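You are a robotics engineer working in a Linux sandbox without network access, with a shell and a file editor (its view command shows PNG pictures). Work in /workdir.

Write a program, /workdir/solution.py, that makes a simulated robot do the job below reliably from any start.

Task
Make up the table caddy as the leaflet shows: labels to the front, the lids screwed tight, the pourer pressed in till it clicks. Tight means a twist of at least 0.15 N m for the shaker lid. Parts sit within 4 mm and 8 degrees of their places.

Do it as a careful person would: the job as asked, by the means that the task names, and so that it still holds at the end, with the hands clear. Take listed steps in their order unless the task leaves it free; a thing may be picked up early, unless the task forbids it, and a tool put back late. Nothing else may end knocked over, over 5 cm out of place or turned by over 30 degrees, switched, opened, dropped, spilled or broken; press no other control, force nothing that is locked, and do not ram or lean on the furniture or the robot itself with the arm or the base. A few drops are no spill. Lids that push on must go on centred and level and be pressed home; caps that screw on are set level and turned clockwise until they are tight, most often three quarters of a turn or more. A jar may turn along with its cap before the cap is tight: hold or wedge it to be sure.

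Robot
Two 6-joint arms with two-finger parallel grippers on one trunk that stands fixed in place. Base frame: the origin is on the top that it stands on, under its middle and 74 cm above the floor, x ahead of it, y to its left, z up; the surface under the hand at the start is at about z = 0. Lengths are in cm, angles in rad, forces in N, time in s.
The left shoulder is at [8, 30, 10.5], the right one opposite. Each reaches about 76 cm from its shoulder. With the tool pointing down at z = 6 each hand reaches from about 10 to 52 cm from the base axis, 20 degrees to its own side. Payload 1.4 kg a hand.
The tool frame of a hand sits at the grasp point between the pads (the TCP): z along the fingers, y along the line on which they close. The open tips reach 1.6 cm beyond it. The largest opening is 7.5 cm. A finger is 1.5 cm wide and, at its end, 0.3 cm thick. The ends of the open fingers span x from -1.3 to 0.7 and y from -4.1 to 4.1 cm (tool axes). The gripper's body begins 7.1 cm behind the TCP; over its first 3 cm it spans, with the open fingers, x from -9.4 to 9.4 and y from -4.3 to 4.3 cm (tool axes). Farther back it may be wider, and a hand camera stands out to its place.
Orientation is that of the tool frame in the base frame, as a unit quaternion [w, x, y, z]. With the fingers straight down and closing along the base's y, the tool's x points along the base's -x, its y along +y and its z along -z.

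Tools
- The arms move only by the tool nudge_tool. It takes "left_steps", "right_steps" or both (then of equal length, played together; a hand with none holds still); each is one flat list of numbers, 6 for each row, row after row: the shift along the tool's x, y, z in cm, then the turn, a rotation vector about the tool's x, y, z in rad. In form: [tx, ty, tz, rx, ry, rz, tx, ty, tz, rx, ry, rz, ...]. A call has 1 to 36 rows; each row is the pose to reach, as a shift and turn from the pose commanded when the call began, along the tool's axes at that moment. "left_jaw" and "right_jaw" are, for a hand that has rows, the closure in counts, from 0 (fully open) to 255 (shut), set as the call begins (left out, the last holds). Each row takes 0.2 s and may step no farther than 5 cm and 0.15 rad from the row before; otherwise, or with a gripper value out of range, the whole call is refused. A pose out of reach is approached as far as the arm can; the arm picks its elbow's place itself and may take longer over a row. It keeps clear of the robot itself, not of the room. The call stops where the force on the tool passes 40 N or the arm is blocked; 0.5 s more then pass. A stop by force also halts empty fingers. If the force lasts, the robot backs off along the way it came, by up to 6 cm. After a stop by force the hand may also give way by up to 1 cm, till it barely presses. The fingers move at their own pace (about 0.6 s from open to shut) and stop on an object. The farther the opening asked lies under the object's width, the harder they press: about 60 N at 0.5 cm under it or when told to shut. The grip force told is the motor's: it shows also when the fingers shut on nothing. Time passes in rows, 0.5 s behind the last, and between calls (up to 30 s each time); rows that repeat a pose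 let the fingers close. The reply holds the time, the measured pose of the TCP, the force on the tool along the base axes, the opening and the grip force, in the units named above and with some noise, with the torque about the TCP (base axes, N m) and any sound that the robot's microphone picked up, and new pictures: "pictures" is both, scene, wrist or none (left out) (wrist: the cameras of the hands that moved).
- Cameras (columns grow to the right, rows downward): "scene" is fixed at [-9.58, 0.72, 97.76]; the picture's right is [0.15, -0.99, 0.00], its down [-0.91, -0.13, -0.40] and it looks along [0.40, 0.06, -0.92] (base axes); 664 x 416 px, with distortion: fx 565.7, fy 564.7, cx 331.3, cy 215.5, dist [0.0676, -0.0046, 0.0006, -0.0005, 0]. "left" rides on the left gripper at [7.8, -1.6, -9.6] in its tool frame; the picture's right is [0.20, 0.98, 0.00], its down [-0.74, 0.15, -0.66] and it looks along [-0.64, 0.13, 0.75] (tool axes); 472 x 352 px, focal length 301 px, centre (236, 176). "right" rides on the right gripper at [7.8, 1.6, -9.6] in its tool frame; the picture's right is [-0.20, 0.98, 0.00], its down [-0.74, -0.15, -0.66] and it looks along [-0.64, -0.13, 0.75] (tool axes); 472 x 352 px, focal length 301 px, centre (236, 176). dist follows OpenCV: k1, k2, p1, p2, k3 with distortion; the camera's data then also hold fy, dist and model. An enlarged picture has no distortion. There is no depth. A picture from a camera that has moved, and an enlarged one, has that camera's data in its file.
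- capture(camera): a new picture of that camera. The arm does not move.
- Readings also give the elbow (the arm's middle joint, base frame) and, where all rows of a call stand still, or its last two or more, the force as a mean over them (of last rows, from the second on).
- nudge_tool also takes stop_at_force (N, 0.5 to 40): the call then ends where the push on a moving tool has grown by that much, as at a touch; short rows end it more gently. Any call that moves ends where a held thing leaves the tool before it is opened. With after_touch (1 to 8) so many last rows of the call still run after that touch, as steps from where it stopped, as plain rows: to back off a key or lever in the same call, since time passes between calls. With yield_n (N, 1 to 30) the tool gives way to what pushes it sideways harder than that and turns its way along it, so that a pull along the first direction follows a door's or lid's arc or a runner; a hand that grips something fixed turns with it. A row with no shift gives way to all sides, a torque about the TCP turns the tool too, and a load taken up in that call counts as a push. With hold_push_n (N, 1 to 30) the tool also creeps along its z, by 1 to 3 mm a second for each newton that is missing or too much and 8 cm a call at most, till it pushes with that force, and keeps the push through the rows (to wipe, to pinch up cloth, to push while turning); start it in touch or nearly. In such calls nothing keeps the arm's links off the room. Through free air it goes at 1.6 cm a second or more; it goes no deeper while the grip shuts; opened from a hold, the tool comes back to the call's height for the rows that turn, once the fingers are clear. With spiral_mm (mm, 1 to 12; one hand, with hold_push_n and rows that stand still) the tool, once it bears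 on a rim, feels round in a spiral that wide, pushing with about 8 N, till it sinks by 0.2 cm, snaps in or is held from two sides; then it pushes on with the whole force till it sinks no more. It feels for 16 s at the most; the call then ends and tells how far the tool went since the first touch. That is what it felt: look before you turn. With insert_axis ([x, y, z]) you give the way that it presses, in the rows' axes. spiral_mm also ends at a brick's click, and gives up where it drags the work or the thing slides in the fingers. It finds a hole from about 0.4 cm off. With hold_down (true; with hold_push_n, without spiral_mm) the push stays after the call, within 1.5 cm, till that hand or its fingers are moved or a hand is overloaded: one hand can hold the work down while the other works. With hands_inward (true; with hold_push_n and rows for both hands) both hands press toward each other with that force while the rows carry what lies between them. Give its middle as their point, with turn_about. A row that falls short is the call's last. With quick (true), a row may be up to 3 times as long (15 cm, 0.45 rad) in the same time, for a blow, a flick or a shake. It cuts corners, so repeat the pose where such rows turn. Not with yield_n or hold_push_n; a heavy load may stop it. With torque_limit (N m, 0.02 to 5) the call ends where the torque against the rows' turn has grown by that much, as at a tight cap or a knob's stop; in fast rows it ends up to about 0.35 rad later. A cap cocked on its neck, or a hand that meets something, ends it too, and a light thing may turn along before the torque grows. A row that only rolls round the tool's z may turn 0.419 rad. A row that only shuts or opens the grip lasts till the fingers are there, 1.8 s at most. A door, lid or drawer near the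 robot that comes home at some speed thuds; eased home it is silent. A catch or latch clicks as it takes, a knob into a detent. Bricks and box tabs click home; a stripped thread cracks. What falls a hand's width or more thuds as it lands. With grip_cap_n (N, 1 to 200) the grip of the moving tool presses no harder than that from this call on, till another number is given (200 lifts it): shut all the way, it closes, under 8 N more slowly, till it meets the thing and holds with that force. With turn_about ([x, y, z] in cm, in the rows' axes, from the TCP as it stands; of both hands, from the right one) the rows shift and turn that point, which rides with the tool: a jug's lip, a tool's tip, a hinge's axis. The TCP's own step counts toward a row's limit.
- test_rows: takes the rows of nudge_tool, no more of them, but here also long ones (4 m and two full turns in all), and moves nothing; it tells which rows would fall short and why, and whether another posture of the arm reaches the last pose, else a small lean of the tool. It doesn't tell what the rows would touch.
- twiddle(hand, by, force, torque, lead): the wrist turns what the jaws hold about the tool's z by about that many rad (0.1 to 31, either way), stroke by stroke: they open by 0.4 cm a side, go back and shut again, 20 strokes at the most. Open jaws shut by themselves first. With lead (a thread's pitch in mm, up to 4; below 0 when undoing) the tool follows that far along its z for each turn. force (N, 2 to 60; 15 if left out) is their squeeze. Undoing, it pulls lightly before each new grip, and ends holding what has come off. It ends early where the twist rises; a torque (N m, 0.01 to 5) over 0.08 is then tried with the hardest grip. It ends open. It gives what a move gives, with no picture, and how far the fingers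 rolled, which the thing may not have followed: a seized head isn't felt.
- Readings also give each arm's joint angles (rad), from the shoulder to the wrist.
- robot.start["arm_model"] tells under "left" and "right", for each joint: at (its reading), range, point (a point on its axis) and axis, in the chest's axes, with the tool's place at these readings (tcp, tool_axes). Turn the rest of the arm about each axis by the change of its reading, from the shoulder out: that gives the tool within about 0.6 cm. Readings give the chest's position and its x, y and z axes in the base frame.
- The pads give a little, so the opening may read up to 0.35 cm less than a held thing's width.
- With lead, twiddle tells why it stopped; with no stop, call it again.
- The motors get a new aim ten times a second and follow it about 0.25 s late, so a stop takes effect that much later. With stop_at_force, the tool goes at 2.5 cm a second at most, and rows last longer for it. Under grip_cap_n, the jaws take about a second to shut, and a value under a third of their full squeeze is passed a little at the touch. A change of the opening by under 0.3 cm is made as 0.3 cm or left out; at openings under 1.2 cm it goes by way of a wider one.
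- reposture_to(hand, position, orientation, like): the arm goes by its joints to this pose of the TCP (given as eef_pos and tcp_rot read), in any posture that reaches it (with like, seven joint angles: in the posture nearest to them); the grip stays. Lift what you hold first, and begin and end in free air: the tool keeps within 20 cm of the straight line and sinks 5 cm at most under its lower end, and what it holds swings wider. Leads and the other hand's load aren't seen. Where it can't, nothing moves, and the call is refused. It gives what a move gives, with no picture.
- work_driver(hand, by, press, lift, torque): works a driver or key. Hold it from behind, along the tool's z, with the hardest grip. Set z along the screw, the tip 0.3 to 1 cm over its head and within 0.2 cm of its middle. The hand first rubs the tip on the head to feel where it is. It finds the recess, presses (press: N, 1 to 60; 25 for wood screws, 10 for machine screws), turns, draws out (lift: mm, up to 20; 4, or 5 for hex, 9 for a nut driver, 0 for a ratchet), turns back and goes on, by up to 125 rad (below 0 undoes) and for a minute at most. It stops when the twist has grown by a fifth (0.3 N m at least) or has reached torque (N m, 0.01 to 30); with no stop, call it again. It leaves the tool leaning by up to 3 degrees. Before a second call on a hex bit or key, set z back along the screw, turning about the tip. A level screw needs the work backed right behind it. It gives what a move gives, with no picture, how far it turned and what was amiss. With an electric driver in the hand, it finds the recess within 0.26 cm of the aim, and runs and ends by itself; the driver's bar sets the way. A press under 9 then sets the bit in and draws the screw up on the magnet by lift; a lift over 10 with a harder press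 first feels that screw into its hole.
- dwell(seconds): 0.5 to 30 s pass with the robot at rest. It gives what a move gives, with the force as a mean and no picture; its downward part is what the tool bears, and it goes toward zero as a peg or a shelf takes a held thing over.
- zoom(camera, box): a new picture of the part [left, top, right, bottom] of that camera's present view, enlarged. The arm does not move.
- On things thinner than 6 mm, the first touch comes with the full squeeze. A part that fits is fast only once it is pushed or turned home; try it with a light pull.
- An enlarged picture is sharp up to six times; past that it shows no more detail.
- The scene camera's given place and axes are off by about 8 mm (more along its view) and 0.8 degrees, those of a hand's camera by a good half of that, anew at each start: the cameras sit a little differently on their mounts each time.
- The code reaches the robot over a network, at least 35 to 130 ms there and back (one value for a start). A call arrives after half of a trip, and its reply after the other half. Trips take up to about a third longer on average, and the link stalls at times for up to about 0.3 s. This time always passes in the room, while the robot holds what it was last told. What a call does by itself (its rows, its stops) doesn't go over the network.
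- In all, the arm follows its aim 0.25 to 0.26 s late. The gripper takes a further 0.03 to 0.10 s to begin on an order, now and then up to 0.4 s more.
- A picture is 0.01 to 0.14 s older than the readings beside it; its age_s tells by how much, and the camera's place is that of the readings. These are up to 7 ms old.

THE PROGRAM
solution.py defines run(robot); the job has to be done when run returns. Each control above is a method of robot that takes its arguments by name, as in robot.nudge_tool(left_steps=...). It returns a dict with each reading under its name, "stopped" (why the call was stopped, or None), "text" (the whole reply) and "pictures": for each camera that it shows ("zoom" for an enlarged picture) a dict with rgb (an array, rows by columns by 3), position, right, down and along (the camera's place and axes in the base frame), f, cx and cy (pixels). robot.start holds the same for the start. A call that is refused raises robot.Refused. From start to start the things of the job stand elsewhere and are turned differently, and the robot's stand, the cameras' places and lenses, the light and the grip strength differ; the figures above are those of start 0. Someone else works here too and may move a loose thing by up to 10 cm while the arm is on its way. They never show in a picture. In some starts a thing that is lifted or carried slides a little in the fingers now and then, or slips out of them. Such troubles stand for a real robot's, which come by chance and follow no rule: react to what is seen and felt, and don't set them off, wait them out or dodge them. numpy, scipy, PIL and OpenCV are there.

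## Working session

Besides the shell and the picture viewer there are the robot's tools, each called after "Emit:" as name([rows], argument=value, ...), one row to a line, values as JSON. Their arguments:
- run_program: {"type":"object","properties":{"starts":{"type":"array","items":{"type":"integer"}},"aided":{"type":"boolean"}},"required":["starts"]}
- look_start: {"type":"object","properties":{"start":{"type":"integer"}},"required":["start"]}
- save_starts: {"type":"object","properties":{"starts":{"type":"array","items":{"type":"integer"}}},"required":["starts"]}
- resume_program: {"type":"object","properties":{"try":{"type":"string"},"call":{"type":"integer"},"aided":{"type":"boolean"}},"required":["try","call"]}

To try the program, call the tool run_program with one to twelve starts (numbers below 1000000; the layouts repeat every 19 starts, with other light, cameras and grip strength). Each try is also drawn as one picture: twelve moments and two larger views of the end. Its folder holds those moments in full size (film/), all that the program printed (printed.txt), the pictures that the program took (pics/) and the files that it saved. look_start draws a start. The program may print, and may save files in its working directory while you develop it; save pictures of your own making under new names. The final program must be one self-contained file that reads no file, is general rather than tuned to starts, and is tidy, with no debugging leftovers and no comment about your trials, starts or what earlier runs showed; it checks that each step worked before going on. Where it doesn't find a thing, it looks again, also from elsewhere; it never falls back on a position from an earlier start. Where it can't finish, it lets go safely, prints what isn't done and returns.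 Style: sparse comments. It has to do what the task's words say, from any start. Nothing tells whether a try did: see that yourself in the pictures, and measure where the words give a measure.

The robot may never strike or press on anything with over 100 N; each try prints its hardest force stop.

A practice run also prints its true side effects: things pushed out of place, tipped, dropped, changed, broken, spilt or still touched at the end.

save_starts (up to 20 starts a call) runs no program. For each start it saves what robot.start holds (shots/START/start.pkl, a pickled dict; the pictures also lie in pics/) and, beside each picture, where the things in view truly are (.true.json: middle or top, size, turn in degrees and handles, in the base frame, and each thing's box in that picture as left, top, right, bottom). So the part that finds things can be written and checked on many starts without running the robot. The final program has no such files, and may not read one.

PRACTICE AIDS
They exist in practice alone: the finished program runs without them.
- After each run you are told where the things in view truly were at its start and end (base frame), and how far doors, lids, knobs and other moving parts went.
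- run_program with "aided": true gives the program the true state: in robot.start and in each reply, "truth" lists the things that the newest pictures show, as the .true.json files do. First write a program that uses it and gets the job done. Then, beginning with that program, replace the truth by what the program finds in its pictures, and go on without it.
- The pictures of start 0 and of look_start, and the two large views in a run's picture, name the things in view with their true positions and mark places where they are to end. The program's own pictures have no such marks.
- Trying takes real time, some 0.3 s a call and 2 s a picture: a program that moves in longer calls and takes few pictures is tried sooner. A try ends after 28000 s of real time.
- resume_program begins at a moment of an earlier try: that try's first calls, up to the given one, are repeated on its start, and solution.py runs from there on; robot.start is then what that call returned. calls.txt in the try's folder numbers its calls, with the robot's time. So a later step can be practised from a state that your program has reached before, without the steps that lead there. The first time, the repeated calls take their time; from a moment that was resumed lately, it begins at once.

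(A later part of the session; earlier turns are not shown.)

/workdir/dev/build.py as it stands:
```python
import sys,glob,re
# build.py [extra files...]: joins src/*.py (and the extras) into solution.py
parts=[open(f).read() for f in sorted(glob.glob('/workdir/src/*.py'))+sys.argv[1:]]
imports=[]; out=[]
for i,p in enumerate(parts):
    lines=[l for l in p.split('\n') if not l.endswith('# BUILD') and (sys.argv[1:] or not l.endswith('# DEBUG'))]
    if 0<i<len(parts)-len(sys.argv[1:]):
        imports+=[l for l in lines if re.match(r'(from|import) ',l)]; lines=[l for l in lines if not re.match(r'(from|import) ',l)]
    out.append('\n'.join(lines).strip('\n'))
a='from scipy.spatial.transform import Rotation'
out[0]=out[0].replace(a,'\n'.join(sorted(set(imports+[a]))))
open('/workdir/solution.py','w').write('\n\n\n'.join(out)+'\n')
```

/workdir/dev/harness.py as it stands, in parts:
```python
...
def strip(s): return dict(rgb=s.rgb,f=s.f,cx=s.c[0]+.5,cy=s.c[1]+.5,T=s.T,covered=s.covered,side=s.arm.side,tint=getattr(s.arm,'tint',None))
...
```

View /workdir/runs/044_start76/film.png

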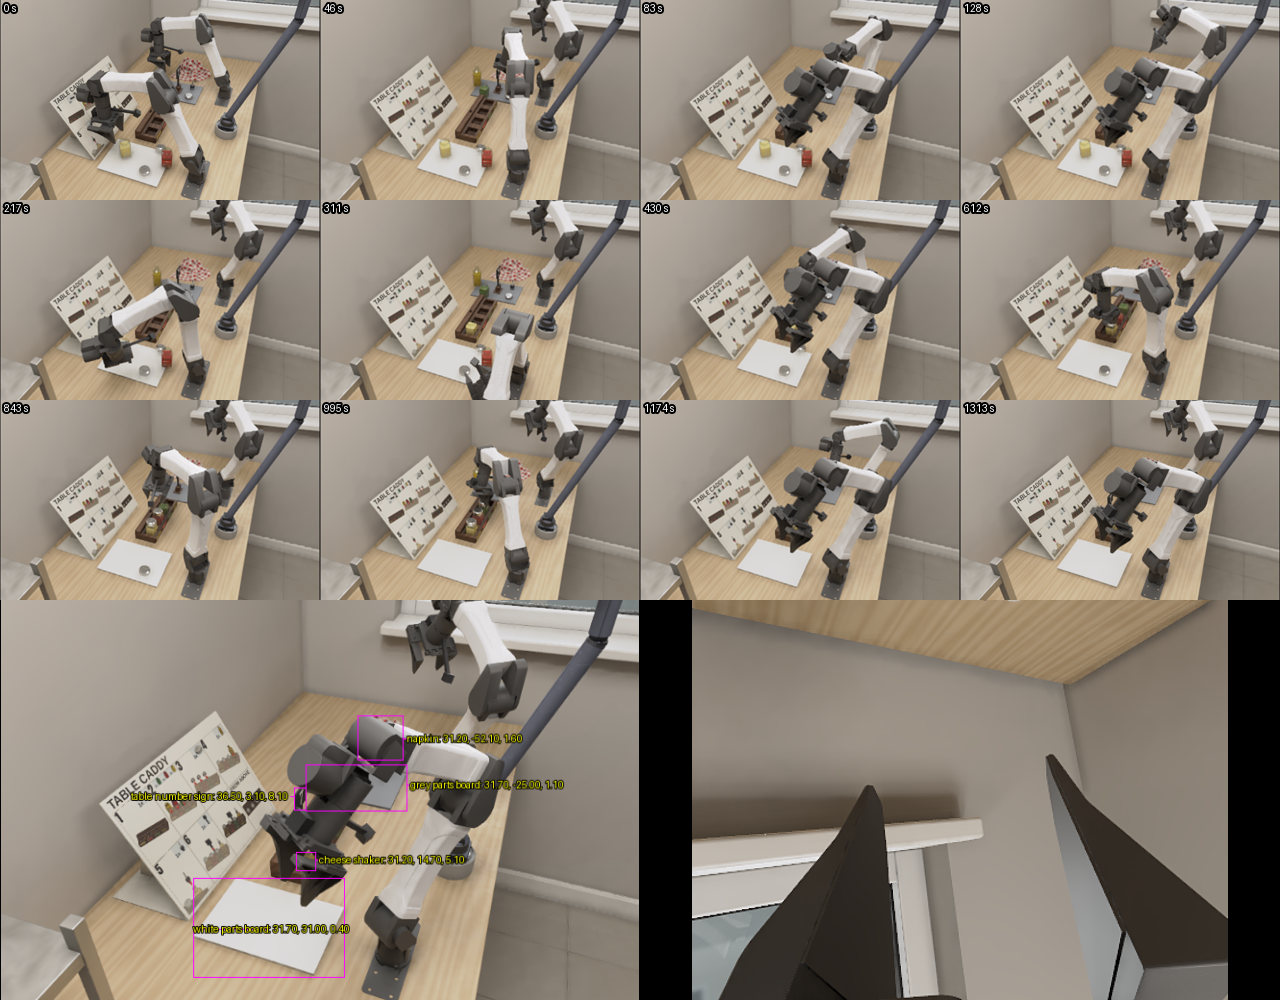

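```bash
cd /workdir && cat > dev/margins.py <<'EOF'
import glob,re,sys,numpy as np,collections
np.set_printoptions(precision=2,suppress=True,linewidth=200)
D=collections.defaultdict(list); odd=[]
for f in sorted(x for g in sys.argv[1:] for x in glob.glob('/workdir/runs/%s/lines.txt'%g)):
    run=f.split('/')[-2][-2:]; over=0
    for l in open(f):
        w=l.split()
        if len(w)<3: continue
        tag='%s:%s'%(run,w[0])
        if w[1] in('pregrasp','hold','spot','gauge','caddy') and w[2][0]=='0': D[w[1]].append((float(w[2]),tag))
        if w[1]=='measure': D['measure '+('glass' if w[2] in('oil','cheese','chilli','oregano') else w[2])].append((float(w[4]),tag))
        if w[1]=='side': D['side'].append((float(w[3]),tag))
        if w[1]=='seek' and len(w)>3: D['seek'].append((float(w[3]),tag))
        if w[1]=='marks':
            m=np.array([float(x) for x in re.findall(r'nan|[\d.]+',l.split('marks')[1])]); 
            for x in m[~np.isnan(m)]: D['label' if x>.68 else 'blank'].append((x if x>.68 else -x,tag))
        if w[1]=='over': over+=1
        if w[1] in('pocketed','plugged','posted'): D['feeds '+w[1]].append((-over,tag)); over=0
        if w[1]=='leg' and 'cost' in w: D['cost'].append((-float(w[w.index('cost')+1]),tag))
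        if w[1] in('lag','slid','push','put') or '<' in w or (w[1]=='!' and 'snap' not in l and 'torque' not in l and 'twist' not in l): odd.append(run+' '+l.strip()[:150])
for k,v in D.items(): v.sort(); print('%-16s n%-4d med %.2f worst'%(k,len(v),v[len(v)//2][0]),' '.join('%.2f(%s)'%x for x in v[:5]))
print('\n'.join(odd[:40]))
EOF
python dev/margins.py '044*'
```

```text
seek             n54   med 0.87 worst 0.70(73:57) 0.71(74:59) 0.76(78:57) 0.77(78:61) 0.78(76:57)
measure glass    n135  med 0.78 worst 0.51(73:59) 0.58(77:518) 0.62(75:528) 0.63(73:61) 0.68(77:520)
blank            n119  med -0.23 worst -0.49(78:441) -0.49(78:443) -0.49(78:445) -0.47(76:460) -0.47(76:462)
label            n46   med 0.88 worst 0.76(73:113) 0.76(74:119) 0.76(75:84) 0.78(77:114) 0.78(78:121)
cost             n64   med -3.50 worst -25.00(74:520) -23.10(75:578) -22.40(75:474) -19.50(77:488) -9.60(77:520)
pregrasp         n71   med 0.82 worst 0.57(78:488) 0.63(76:82) 0.63(77:523) 0.67(77:85) 0.69(76:466)
hold             n172  med 0.77 worst 0.33(75:593) 0.33(75:598) 0.38(75:591) 0.43(74:534) 0.44(74:537)
caddy            n85   med 0.80 worst 0.00(73:583) 0.00(73:586) 0.00(78:589) 0.66(73:655) 0.68(78:633)
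feeds pocketed   n24   med -1.00 worst -1.00(73:115) -1.00(73:158) -1.00(73:238) -1.00(73:514) -1.00(74:122)
measure lid      n36   med 0.86 worst 0.78(76:200) 0.79(75:307) 0.80(77:225) 0.81(74:201) 0.81(77:296)
spot             n43   med 0.74 worst 0.28(74:565) 0.28(74:569) 0.34(75:625) 0.34(75:630) 0.65(78:541)
gauge            n70   med 0.86 worst 0.68(77:291) 0.73(74:605) 0.73(77:636) 0.74(74:628) 0.74(76:275)
measure pourer   n16   med 0.83 worst 0.74(74:547) 0.75(75:607) 0.76(74:550) 0.77(78:520) 0.81(73:517)
feeds plugged    n6    med -1.00 worst -3.00(74:630) -1.00(73:563) -1.00(75:682) -1.00(76:534) -1.00(77:638)
measure sign     n12   med 0.97 worst 0.79(78:570) 0.85(74:632) 0.86(77:640) 0.92(73:565) 0.94(78:572)
side             n28   med 0.79 worst 0.61(78:607) 0.62(78:638) 0.64(78:643) 0.66(78:663) 0.67(78:633)
feeds posted     n11   med -1.00 worst -2.00(73:629) -1.00(74:682) -1.00(75:733) -1.00(76:587) -1.00(77:696)
74 142  slid 0.78 0.76 [ 0.01 -0.01 -0.01  0.25  0.03  0.24] chilli d[ 0.14 -0.03 -0.09] t0/1 y-0 faced
75 591  slid 0.38 0.25 [ -2.03  -0.     2.85   0.01 -15.04  -0.03] BAD pourer d[ 2.04  0.21 -1.95] t75/91 y0
75 593  slid 0.33 0.22 [ -1.65   0.03   3.2   -0.01 -13.89   0.05] BAD pourer d[ 1.2  -1.15 -2.21] t76/90 y0
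75 598  slid 0.33 0.22 [ -1.09  -0.04   2.68   0.02 -14.01   0.06] BAD pourer d[ 0.82 -0.8  -1.62] t76/91 y0
```

```bash
cd /workdir && ls && cat dev/_set.py && cat dev/drop.py && wc -l src/*.py
```

```text
dev
pics
runs
shots
solution.py
src
start0
v
LOUD=1
VICTIMS=[]
LOUD=1
# drops the things named in VICTIMS once each, 4.5 to 12 cm along their first (or NTH) carry
_rng=np.random.default_rng(globals().get('SEED')); _play,_grasp=Arm.play,Hands.grasp
def grasp(s,thing,leg):
    _grasp(s,thing,leg); leg.arm.fuse=None
    if thing.name in VICTIMS and _rng.random()<globals().get('RATE',1):
        VICTIMS.remove(thing.name); leg.arm.fuse=_rng.uniform(*globals().get('SPAN',(4.5,13)))
def play(s,Q,**k):
    if not s.held or getattr(s,'fuse',None) is None or not np.isfinite(Q).all(): return _play(s,Q,**k)
    far=norm(s.tool(Q)[:,:3,3]-(s.leg.start@inv(s.grip))[:3,3],axis=1)
    if far.max()<s.fuse: return _play(s,Q,**k)
    n=int(np.argmax(far>=s.fuse))+1; s.fuse=None
    stopped=_play(s,Q[:n],**k)
    if stopped: return stopped
    say(' INJECT',s.held.name,s.held.middle.round(1),'bottom %.1f'%s.held.corners[:,2].min())
    _play(s,Q[np.minimum(n+np.arange(3),len(Q)-1)],jaw=s.opening+0.9); s.jaws(0)
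    return 'injected'
Arm.play,Hands.grasp=play,grasp
_rel=Bench.relocate
def relocate(s,thing):
    try: _rel(s,thing)
    finally: say(' truly',[(t['name'][-6:],t['centre'],t['tilt']) for t in ROBOT.truth if t['name'].endswith(FULL[thing.name])],versus(thing))
Bench.relocate=relocate
   161 src/a_geom.py
   285 src/b_vision.py
   189 src/c_shapes.py
   125 src/d_room.py
   346 src/e_arm.py
    67 src/f_calib.py
   263 src/g_sight.py
   238 src/h_bench.py
   197 src/i_plan.py
   190 src/j_hands.py
   327 src/k_job.py
  2388 total
```

```bash
cd /workdir && cat dev/harness.py && cat dev/loud0.py && grep -n "FULL" dev/harness.py | head -3
```

```text
import pickle,time as _time,traceback,os
np.set_printoptions(precision=2,suppress=True,linewidth=200)
FULL={'cheese':'cheese shaker','chilli':'chilli shaker','oregano':'oregano shaker','oil':'oil cruet','lid':'shaker lid','pourer':'oil pourer','sign':'table number sign','rest':'sign rest','leaflet':'caddy leaflet','caddy':'table caddy','board':'parts board'}
KINDS=dict(PARTS,caddy=CADDY,leaflet=LEAFLET,board=BOARD,cup=CUP,rest=REST)
wrap=lambda a,p=2*np.pi:(a+p/2)%p-p/2
SHOTS=[]; LINES=[]; LOUD=globals().get('LOUD',1)
class Logged:
    def __init__(s,robot):
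        s._r=robot; s.start=robot.start; s.Refused=robot.Refused; s.log=[('start',{},dict(robot.start))]; s.truth=[]; s._t(robot.start)
    def _t(s,r):
        new=[t for t in r.get('truth') or [] if 'size' in t]
        s.truth=[o for o in s.truth if not any(t['name']==o['name'] and ('lid' not in t['name'] or norm(np.subtract(t['centre'],o['centre']))<3) for t in new)]+new
    def __getattr__(s,n):
        def f(**k):
            r=getattr(s._r,n)(**k); s._t(r); s.log.append((n,k,{a:b for a,b in r.items() if a!='pictures'}))
            odd=[l for l in r['text'].split('\n') if any(w in l.lower() for w in('sound','heard','click','thud','stopped','out of reach','crack'))]
            if odd: say('  !',' '.join(odd)[:200])
            return {a:b for a,b in r.items() if a!='truth'}
        return f
def versus(th):
    ts=[t for t in ROBOT.truth if th.name in FULL and t['name'].endswith(FULL[th.name])]
    tilt=np.degrees(np.arccos(np.clip(th.T[2,2],-1,1))); own='%s %s t%.0f y%.0f'%(th.name,th.middle.round(1),tilt,np.degrees(np.arctan2(th.T[1,0],th.T[0,0])))
    if not ts: return own
    t=min(ts,key=lambda t:norm(th.middle-t['centre'])); d=th.middle-t['centre']
    yaw=np.degrees(wrap(np.arctan2(th.T[1,0],th.T[0,0])-np.radians(t['yaw']+90),2*np.pi if th.faced else np.pi/2)) if t['tilt']<30 and not th.kind.round else 0
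    bad=norm(d[:2] if th.name in('board','caddy') else d)>.4 or abs(tilt-t['tilt'])>4 or abs(yaw)>4
    return '%s%s d%s t%.0f/%d y%.0f%s'%('BAD ' if bad else '',th.name,d.round(2),tilt,t['tilt'],yaw,' faced' if th.faced else '')
def strip(s): return dict(rgb=s.rgb,f=s.f,cx=s.c[0]+.5,cy=s.c[1]+.5,T=s.T,covered=s.covered,side=s.arm.side,tint=getattr(s.arm,'tint',None))
def say(*a,arm=None,T=None,shot=None,fits=()):
    a=list(a)
    if arm:
        r,h=arm.reply,arm.side; a+=['F',r[h+'_force'],'Mz',r[h+'_wrist_torque'][2],'op',r[h+'_opening']]
        if T is not None: a+=['err',arm.tool()[:3,3]-T[:3,3],'%.1f'%(57.3*apart(arm.tool(),T)[1])]
    if shot is not None:
        SHOTS.append((len(ROBOT.log)-1,a[0].strip(),strip(shot),[(t.name,T) for t,T in fits],list(ROBOT.truth))); a+=['#%d'%(len(SHOTS)-1)]
        if ROBOT.truth: a+=[versus(Thing(t.name,t.kind,T,t.faced)) for t,T in fits]
    line=' '.join(map(str,a)); LINES.append('%d %s'%(len(ROBOT.log)-1,line))
    if len(line)-len(line.lstrip())<=LOUD: print(LINES[-1])
def snap(b,tag):
    n=len(ROBOT.log)-1+globals().get('BASE',0)
    arms=[{k:getattr(a,k) for k in('errors','way','aim','seat','tint','margin','grip','clasp') if hasattr(a,k)}|dict(leg=a.leg and (a.leg.hold,a.leg.start,a.leg.end,a.leg.final,a.leg.cost),held=a.held and b.room.things.index(a.held),lens=dict(rgb=a.lens.rgb,f=a.lens.f,cx=a.lens.c[0]+.5,cy=a.lens.c[1]+.5)) for a in b.arms]
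    pickle.dump(dict(n=n,arms=arms,cal=b.calibration and [b.calibration.sightings[a] for a in b.arms],things=[(t.name,t.T,t.faced) for t in b.room.things]),open(f'snap_{tag}.pkl','wb')); LINES.append(f'snap {tag} call {n} MB {peak()}')
def restore(cls,robot,path):
    global BASE
    D=pickle.load(open(path,'rb')); BASE=D['n']
    pics={h:dict(d['lens'],right=[1,0,0],down=[0,1,0],along=[0,0,1],position=[0,0,0]) for h,d in zip(SIDES,D['arms'])}
    robot.start=dict(robot.start,pictures=pics); b=cls(robot)
    for n,T,f in D['things']: b.room.add(Thing(n,KINDS[n],T,f))
    b.caddy=b.room['caddy']; x,y=b.caddy.T[:2,3]; b.room.fence(x+36,y+63,y-76)
    b.awake=True; b.calibration=Calibration(b.arms,b.caddy)
    for a,s in zip(b.arms,D.get('cal') or [[(np.zeros(6),)]]*2): b.calibration.sightings[a]=s
    for a,d in zip(b.arms,D['arms']):
        for k,v in d.items():
            if k not in('lens','held'): setattr(a,k,v)
        a.leg=d.get('leg') and Leg(a,*d['leg']); a.random=np.random.default_rng(0); a.postures=a.stances(); a.held=d['held'] and b.room.things[d['held']]
    return b
def peak(): return __import__('resource').getrusage(0).ru_maxrss//1024
def blame(): return ' < '.join('%s:%d'%(f.name,f.lineno) for f in traceback.extract_tb(__import__('sys').exc_info()[2])[::-1][:5])
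_run=run
_init=Job.__init__
def _i(s,r):
    global JOB
    JOB=s; _init(s,r)
Job.__init__=_i
def run(robot):
    global ROBOT
    ROBOT=R=Logged(robot); t=_time.process_time()
    try: _run(R)
    except Exception:
        print(' < '.join('%s:%d'%(f.name,f.lineno) for f in traceback.extract_tb(__import__('sys').exc_info()[2])[::-1]),traceback.format_exc().split('\n')[-2]); snap(JOB,'end')
    finally:
        print('calls',len(R.log),'cpu %.0f'%(_time.process_time()-t),'MB',peak()); pickle.dump(R.log,open('log.pkl','wb')); pickle.dump(SHOTS,open('shots.pkl','wb')); open('lines.txt','w').write('\n'.join(LINES)+'\n')
LOUD=0
3:FULL={'cheese':'cheese shaker','chilli':'chilli shaker','oregano':'oregano shaker','oil':'oil cruet','lid':'shaker lid','pourer':'oil pourer','sign':'table number sign','rest':'sign rest','leaflet':'caddy leaflet','caddy':'table caddy','board':'parts board'}
21:    ts=[t for t in ROBOT.truth if th.name in FULL and t['name'].endswith(FULL[th.name])]
```

```bash
cd /workdir && cat src/k_job.py
```

```text
from j_hands import *  # BUILD


# ---------------------------------------------------------------- the job

LID_TOUCH, LID_HOME, POURER_HOME, SIGN_FOOT = 7.6, 7.0, 11.2, 1.0
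TURN, PITCH, TIGHT = 0.04, 0.045, 0.4


def stroke(arm, T, G, skip):
    """The longest run of tool poses by which an arm can turn a lid at T clockwise with the hold G."""
    tools = T @ spin(2, -np.arange(0, 4 * np.pi, TURN)) @ G
    Q = arm.solve(np.array([tools, raised(tools, 1.2), raised(tools, -1.2)]))
    good = np.flatnonzero((arm.leeway(Q).min(0) > 0.03) & (arm.gaps(np.nan_to_num(Q[0]), 6.2, skip, alone=True) > 0.5))
    return tools[max(np.split(good, np.flatnonzero(np.diff(good) > 1) + 1), key=len)]


def stroke_costs(arm, T, skip):
    holds = HOLDS[LID]
    cost = np.full(len(holds.G), np.inf)
    for tilt in (-30, -15, 0, 15):
        angle = TURN * len(stroke(arm, T, holds.G[holds.tilt == tilt][0], skip))
        cost[holds.tilt == tilt] = 5 * ramp(angle, 4, 1) + abs(tilt) / 30 if angle > 0.9 else np.inf
    return cost


class Job(Hands):
    """The leaflet's steps."""

    pressed = False

    def fetch(self, thing, goal, whim):
        """Ends with a thing in a hand that can bring it to its goal."""
        for _ in range(7):
            self.inspect(thing)
            try:
                leg = plan(self.arms, thing, goal if thing.faced or thing.name not in PRINT else None, whim)
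            except Trouble:
                self.push(thing, whim)
                continue
            say(" leg", versus(thing), leg.arm.side, "tilt %.0f w%.1f cost %.1f" % (HOLDS[thing.kind].tilt[leg.hold], HOLDS[thing.kind].width[leg.hold], leg.cost), "final" if leg.final else leg.end[:3, 3])  # DEBUG
            self.grasp(thing, leg)
            self.lift(leg.arm)
            if leg.final:
                return leg.arm
            self.set_down(leg.arm, leg.end)
        raise Trouble(f"the {thing.name} cannot be turned the right way")

    def gauge(self, thing, under=None):
        """Measures a thing that has been put in its place; gives its pose on what is under it."""
        shots = []
        for _ in range(4):
            shots.append(self.close_up(thing, shots, also=under))
            fit = fuse(thing, thing.T, shots[-2:])
            say("   gauge %.2f" % merit(fit), shot=shots[-1], fits=[(thing, fit.T)])  # DEBUG
            if len(shots) > 1 and merit(fit) > LIKELY:
                thing.move_to(fit.T)
                return inv(fuse(under, under.T, shots[-2:]).T if under else self.spot_caddy(shots[-1])) @ thing.T
        self.relocate(thing)
        raise Trouble(f"the {thing.name} is not where it was put")

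    def spot(self, thing, shot):
        fit = coloured(thing, track(thing, thing.T, shot, on_table(thing, thing.T, 0.15, 0.08, 0.008, 0.03)), [shot])
        say("   spot %.2f %.0f" % (merit(fit), fit.amount), fit.T[:3, 3] - thing.T[:3, 3], shot=shot, fits=[(thing, fit.T)])  # DEBUG
        if fit.amount < 45:
            return fit.T if fit.support > 0.4 else thing.T
        if merit(fit) < 0.45:
            raise Trouble(f"the {thing.name} is no longer where it was")
        return fit.T

    def pocket(self, jar, whim):
        place = shift((POCKET_X, POCKETS[jar.name], POCKET_FLOOR))
        if not sits(jar, self.caddy.T @ place):
            goal = Goal(self.caddy.T @ place, 3.0)
            arm = self.fetch(jar, goal, whim)
            aim = partial(self.poise, arm, goal.T, goal.hover, lambda shot: self.spot_caddy(shot) @ place)
            self.feed(arm, aim, CADDY_TOP - POCKET_FLOOR, 0.12)
            self.let_go(arm, goal.T)
        jar.faced = False
        self.inspect(jar)
        say(" pocketed", versus(jar))  # DEBUG
        if not (jar.faced and sits(jar, self.caddy.T @ place)):
            raise Trouble(f"the {jar.name} does not sit right")

    def cap(self, jar, whim):
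        if whim:
            self.pocket(jar, whim)
        start = raised(jar.T, LID_TOUCH)
        lids = [thing for thing in self.room.things if thing.kind is LID]
        lids = [lid for lid in lids if not self.in_caddy(lid) or norm(lid.T[:2, 3] - start[:2, 3]) < 4] or lids
        lid = min(lids, key=lambda lid: norm(lid.middle - start[:3, 3]))
        goal = Goal(start, 1.4, lambda arm: stroke_costs(arm, start, (jar, lid)))
        again = centred(inv(jar.T) @ lid.T, LID_TOUCH + 0.4)
        if again:
            leg = plan(self.arms, lid, goal, whim)
            arm, G = leg.arm, HOLDS[LID].G[leg.hold]
            lid.T = leg.start = stroke(arm, lid.T, G, (jar, lid))[3] @ inv(G)
            self.grasp(lid, leg)
        else:
            arm = self.fetch(lid, goal, whim)
            first = stroke(arm, start, inv(arm.grip), (jar, lid))[3] @ arm.grip
            tool = self.poise(arm, first, goal.hover, lambda shot: raised(self.spot(jar, shot), LID_TOUCH))
            arm.settle(raised(tool, 0.8), 0.04)
            for height in (0.4, 0.0, -0.3):
                arm.settle(raised(tool, height), 0, 1)
                say("   seat", arm=arm, T=tool)  # DEBUG
            if arm.emptied():
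                raise Trouble("the lid slipped out of the fingers")
            lid.T = tool @ arm.grip
        turned = self.screw(arm, jar, lid)
        seat = self.gauge(lid, jar)
        say(" capped %.1f" % turned, versus(lid), versus(jar), seat[:3, 3])  # DEBUG
        if not centred(seat, LID_HOME + (0.6 if turned > 5 or again else 0.25)):
            raise Trouble(f"the {jar.name} shaker's lid is not down")

    def screw(self, arm, jar, lid):
        """Turns a lid that is held on its jar till it is tight, pressing on it so that the caddy stays put.

        Gives the angle that it took.
        """
        G, arm.held, snug, turned = inv(arm.grip), None, False, 0.0
        for _ in range(14):
            tools = stroke(arm, lid.T, G, (jar, lid))
            k, sunk = apart(arm.tool(), tools)[1].argmin(), 0.0
            if arm.opening > 5:
                arm.play(arm.solve(tools[k::-3]))
                arm.settle(tools[0], 0.08, 3)
                arm.jaws(0)
                k = 0
            while k < len(tools) - 1 and not arm.emptied():
                part = tools[[k + 1] * 3] if snug else tools[k + 1:k + 37]
                sunk = min(sunk + PITCH * TURN * len(part), lid.T[2, 3] - jar.T[2, 3] - LID_HOME)
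                deeper, limit = (1.2, 0.6) if snug else (0.5, 0.15)
                stopped = arm.play(arm.solve(raised(part, -sunk - deeper)), torque_limit=limit)
                k, before = apart(arm.tool(arm.aimed()), tools)[1].argmin(), k
                turned += TURN * (k - before)
                say("   turn", k, "%.2f" % sunk, arm=arm, T=raised(tools[k], -sunk))  # DEBUG
                if snug and (arm.torque[2] > TIGHT or stopped):
                    k = apart(arm.tool(), tools)[1].argmin()
                    lid.T = raised(tools[k], -sunk) @ inv(G) @ spin(2, 0.09)
                    arm.glide(lid.T @ G, 0.4)
                    self.release(arm, 4.4, 3.0)
                    return turned
                snug = snug or stopped or arm.torque[2] > 0.18
            lid.T = raised(lid.T, -sunk)
            arm.glide(raised(tools[k], -sunk), 0.6)
            arm.jaws(6)
            G = HOLDS[LID].G[arm.leg.hold]
        raise Trouble("the lid does not take")

    def plug(self, cruet, pourer, whim):
        if whim:
            self.pocket(cruet, whim)
        holds, home = HOLDS[POURER], raised(cruet.T, POURER_HOME)
        # The wrist gives way too much to press with a hold from the side.
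        sideways = np.abs(holds.tilt) > 30
        goal = Goal(home, 2.3, lambda arm: np.where(holds.usual, 4.0 * sideways, np.inf))
        if not centred(inv(cruet.T) @ pourer.T, POURER_HOME + 0.6):
            arm = self.fetch(pourer, goal, whim)
            aim = partial(self.poise, arm, arm.leg.end, goal.hover,
                          lambda shot: raised(self.spot(cruet, shot), POURER_HOME))
            self.feed(arm, aim, 1.3, 0.1)
            if sideways[arm.leg.hold]:
                self.let_go(arm, home)
                if not centred(self.gauge(pourer, cruet), POURER_HOME + 0.6):
                    raise Trouble("the pourer is not in the neck")
        if not any(arm.held for arm in self.arms):
            self.grasp(pourer, plan(self.arms, pourer, goal, whim))
        arm = next(arm for arm in self.arms if arm.held)
        clicked, firm = self.press(arm)
        self.let_go(arm, home)
        # A pourer that is home already gives no second click.
        done, self.pressed = clicked or (firm and self.pressed), clicked or firm
        seat = self.gauge(pourer, cruet)
        say(" plugged", versus(pourer), versus(cruet), seat[:3, 3])  # DEBUG
        if not (done and centred(seat, POURER_HOME + 0.6)):
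            raise Trouble("the pourer has not clicked in")

    def press(self, arm):
        """Pushes the held thing straight down, harder and harder; tells if it clicked, and if it took the full push."""
        tool, arm.sounds = arm.tool(), []
        for _ in range(40):
            arm.settle(raised(tool, arm.tool()[2, 3] - tool[2, 3] - 0.45), 0, 1, 0.4)
            say("   press", arm=arm, T=tool)  # DEBUG
            clicked, firm = any("snap" in heard or "click" in heard for heard in arm.sounds), arm.force[2] > 22
            if clicked or firm:
                break
        return clicked, firm

    def post(self, sign, whim):
        slot = shift((*SLOT[:2], SIGN_FOOT))
        goal = Goal(self.caddy.T @ slot, SLOT[2] - SIGN_FOOT + 0.9)
        if not sits(sign, goal.T):
            arm = self.fetch(sign, goal, whim)
            self.feed(arm, partial(self.line_up, arm, goal.hover), SLOT[2] - SIGN_FOOT, 0.12)
            self.leave_plumb(arm)
        for tries_left in range(max(2 - whim, 0), -1, -1):
            seat = self.gauge(sign)
            say(" posted", versus(sign), (inv(slot) @ seat)[:3, 3], "lean %.1f" % (57.3 * seat[0, 2]))  # DEBUG
            if not sits(sign, goal.T):
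                raise Trouble("the sign does not sit right")
            if abs(seat[0, 2]) < 0.028 or not tries_left:
                return
            leg = plan(self.arms, sign, goal, whim)
            self.grasp(sign, leg)
            self.watch(leg.arm)
            self.leave_plumb(leg.arm)

    def line_up(self, arm, hover):
        """Holds the sign over its slot; gives the tool's pose that puts it in."""
        place = inv(self.caddy.T) @ arm.leg.end
        T = self.poise(arm, arm.leg.end, hover, lambda shot: self.spot_caddy(shot) @ place) @ arm.grip
        self.watch(arm)
        arm.grip = inv(arm.tool()) @ self.side_view(arm, T @ inv(place))
        return T @ inv(arm.grip)

    def watch(self, arm):
        """Brings the other hand's camera in line with the edge of the held sign."""
        with contextlib.suppress(Trouble):
            self.come_near(arm.held, [], grid((-0.6, 0.6), [0.8 * arm.other.sign], [0]) @ self.caddy.T[:3, :3].T)

    def side_view(self, arm, caddy):
        """The held sign's pose as the other hand sees it next to the caddy, which is taken to be at the given pose."""
        sign = arm.held
        around = np.r_[sign.corners, apply(caddy, block((-1, -4, 3), (5, 4, 3)))]
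        shot = screen_off(arm.other.look(around), self.room.things)
        shot.screens += [(arm, arm.tool(), faces_of(piece)) for piece in finger_corners(arm.opening + 0.2)]
        shot.T = caddy @ inv(self.spot_caddy(shot)) @ shot.T
        fit = track(sign, sign.T, shot, spread(sign, sign.T, caddy, 0.2, 0.03, 0.1, 0.003, 0.03, 0.01))
        say("   side %.1f %.2f %.0f" % (57.3 * (inv(caddy) @ fit.T)[0, 2], fit.support, fit.amount), fit.T[:3, 3] - sign.T[:3, 3], arm=arm, shot=shot, fits=[(sign, fit.T)])  # DEBUG
        return fit.T if fit.support > 0.5 and fit.amount > 25 else sign.T

    def leave_plumb(self, arm):
        """Stands the held sign plumb in its slot, so that it doesn't tip, and lets it go."""
        arm.relax()
        for _ in range(4):
            lean = (inv(self.caddy.T) @ self.side_view(arm, self.caddy.T))[0, 2]
            if abs(lean) < 0.005:
                break
            foot = pose(self.caddy.T[:3, :3], arm.held.T[:3, 3])
            arm.settle(foot @ spin(1, -lean) @ inv(foot) @ arm.tool(), 0.03, 4)
        self.let_go(arm, arm.held.T)

    # ------------------------------------------------------------ seeing it through

    def recover(self, attempt):
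        """Frees the hands after a step has gone wrong, and finds again what may have moved."""
        dropped = []
        for arm in self.arms:
            arm.relax()
            if arm.held and arm.emptied():
                dropped.append(arm.held)
                arm.held.fallen, arm.held = True, None
            elif arm.held:
                self.put_back(arm)
            elif arm.opening > 0.3 and arm.reply[arm.side + "_grip_force"] > 10:
                self.release(arm, arm.opening, 3.0)
            arm.rise()
        for thing in dropped:
            self.relocate(thing)
        if self.awake:
            self.check_caddy()
        if self.awake and attempt in (2, 5):
            for thing in [thing for thing in self.room.things if thing.kind in HOLDS and not self.in_caddy(thing)]:
                with contextlib.suppress(Trouble):
                    self.inspect(thing)

    def persist(self, step, *things):
        """Tries a step, each time less bound to the easiest way; tells whether it got done."""
        for attempt in range(8):
            try:
                if attempt:
                    self.recover(attempt)
                step(*things, attempt)
                return True
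            except Exception as trouble:
                print(f"setback: {trouble}")
                say(" ", blame())  # DEBUG
                snap(self, "trouble%d" % len(ROBOT.log))  # DEBUG
        return False

    def make_up(self):
        """Works through the leaflet; gives what is left undone."""
        if not self.persist(self.wake):
            return ["everything"]
        snap(self, "wake")  # DEBUG
        shakers, cruet = [self.room[name] for name in ("cheese", "chilli", "oregano")], self.room["oil"]
        steps = [(f"{jar.name} shaker in its pocket", self.pocket, jar) for jar in shakers]
        steps += [(f"lid tight on the {jar.name} shaker", self.cap, jar) for jar in shakers]
        steps += [("cruet in its pocket", self.pocket, cruet),
                  ("pourer pressed in", self.plug, cruet, self.room["pourer"]),
                  ("sign in its slot", self.post, self.room["sign"])]
        while steps and self.persist(*steps[0][1:]):
            steps.pop(0)
            snap(self, str(9 - len(steps)))  # DEBUG
        return [step[0] for step in steps]

    def stand_clear(self):
        for arm in self.arms:
            try:
                if arm.held and not arm.emptied():
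                    self.put_back(arm)
            except Exception:
                self.lower(arm, raised(arm.tool(), -arm.held.corners[:, 2].min()))
                self.let_go(arm, arm.held.T)
            arm.held = None
            arm.rise()
        for arm in self.arms:
            with contextlib.suppress(Trouble):
                arm.park()


def sits(thing, T, near=0.6, askew=0.14):
    far, turned = apart(thing.T, T if thing.name in PRINT else thing.alike(T))
    return far < near and turned < askew


def centred(seat, height):
    """Whether a cap with this pose on its jar is level on the neck, no higher than given."""
    return norm(seat[:2, 3]) < 0.65 and height - 2 < seat[2, 3] < height and seat[2, 2] > np.cos(0.1)


def run(robot):
    job = Job(robot)
    undone = job.make_up()
    job.stand_clear()
    print("not done: " + "; ".join(undone) if undone else "the caddy is made up")
```

```bash
cd /workdir && cat > dev/_set.py <<'E'
LOUD=0
VICTIMS=['cheese','chilli','oregano','oil','lid','lid','pourer','sign']
RATE=0.4
SPAN=(5,12)
E
python dev/build.py dev/_set.py dev/harness.py dev/drop.py && OMP_NUM_THREADS=1 python -c "import solution"
```

```text
(no output)
```

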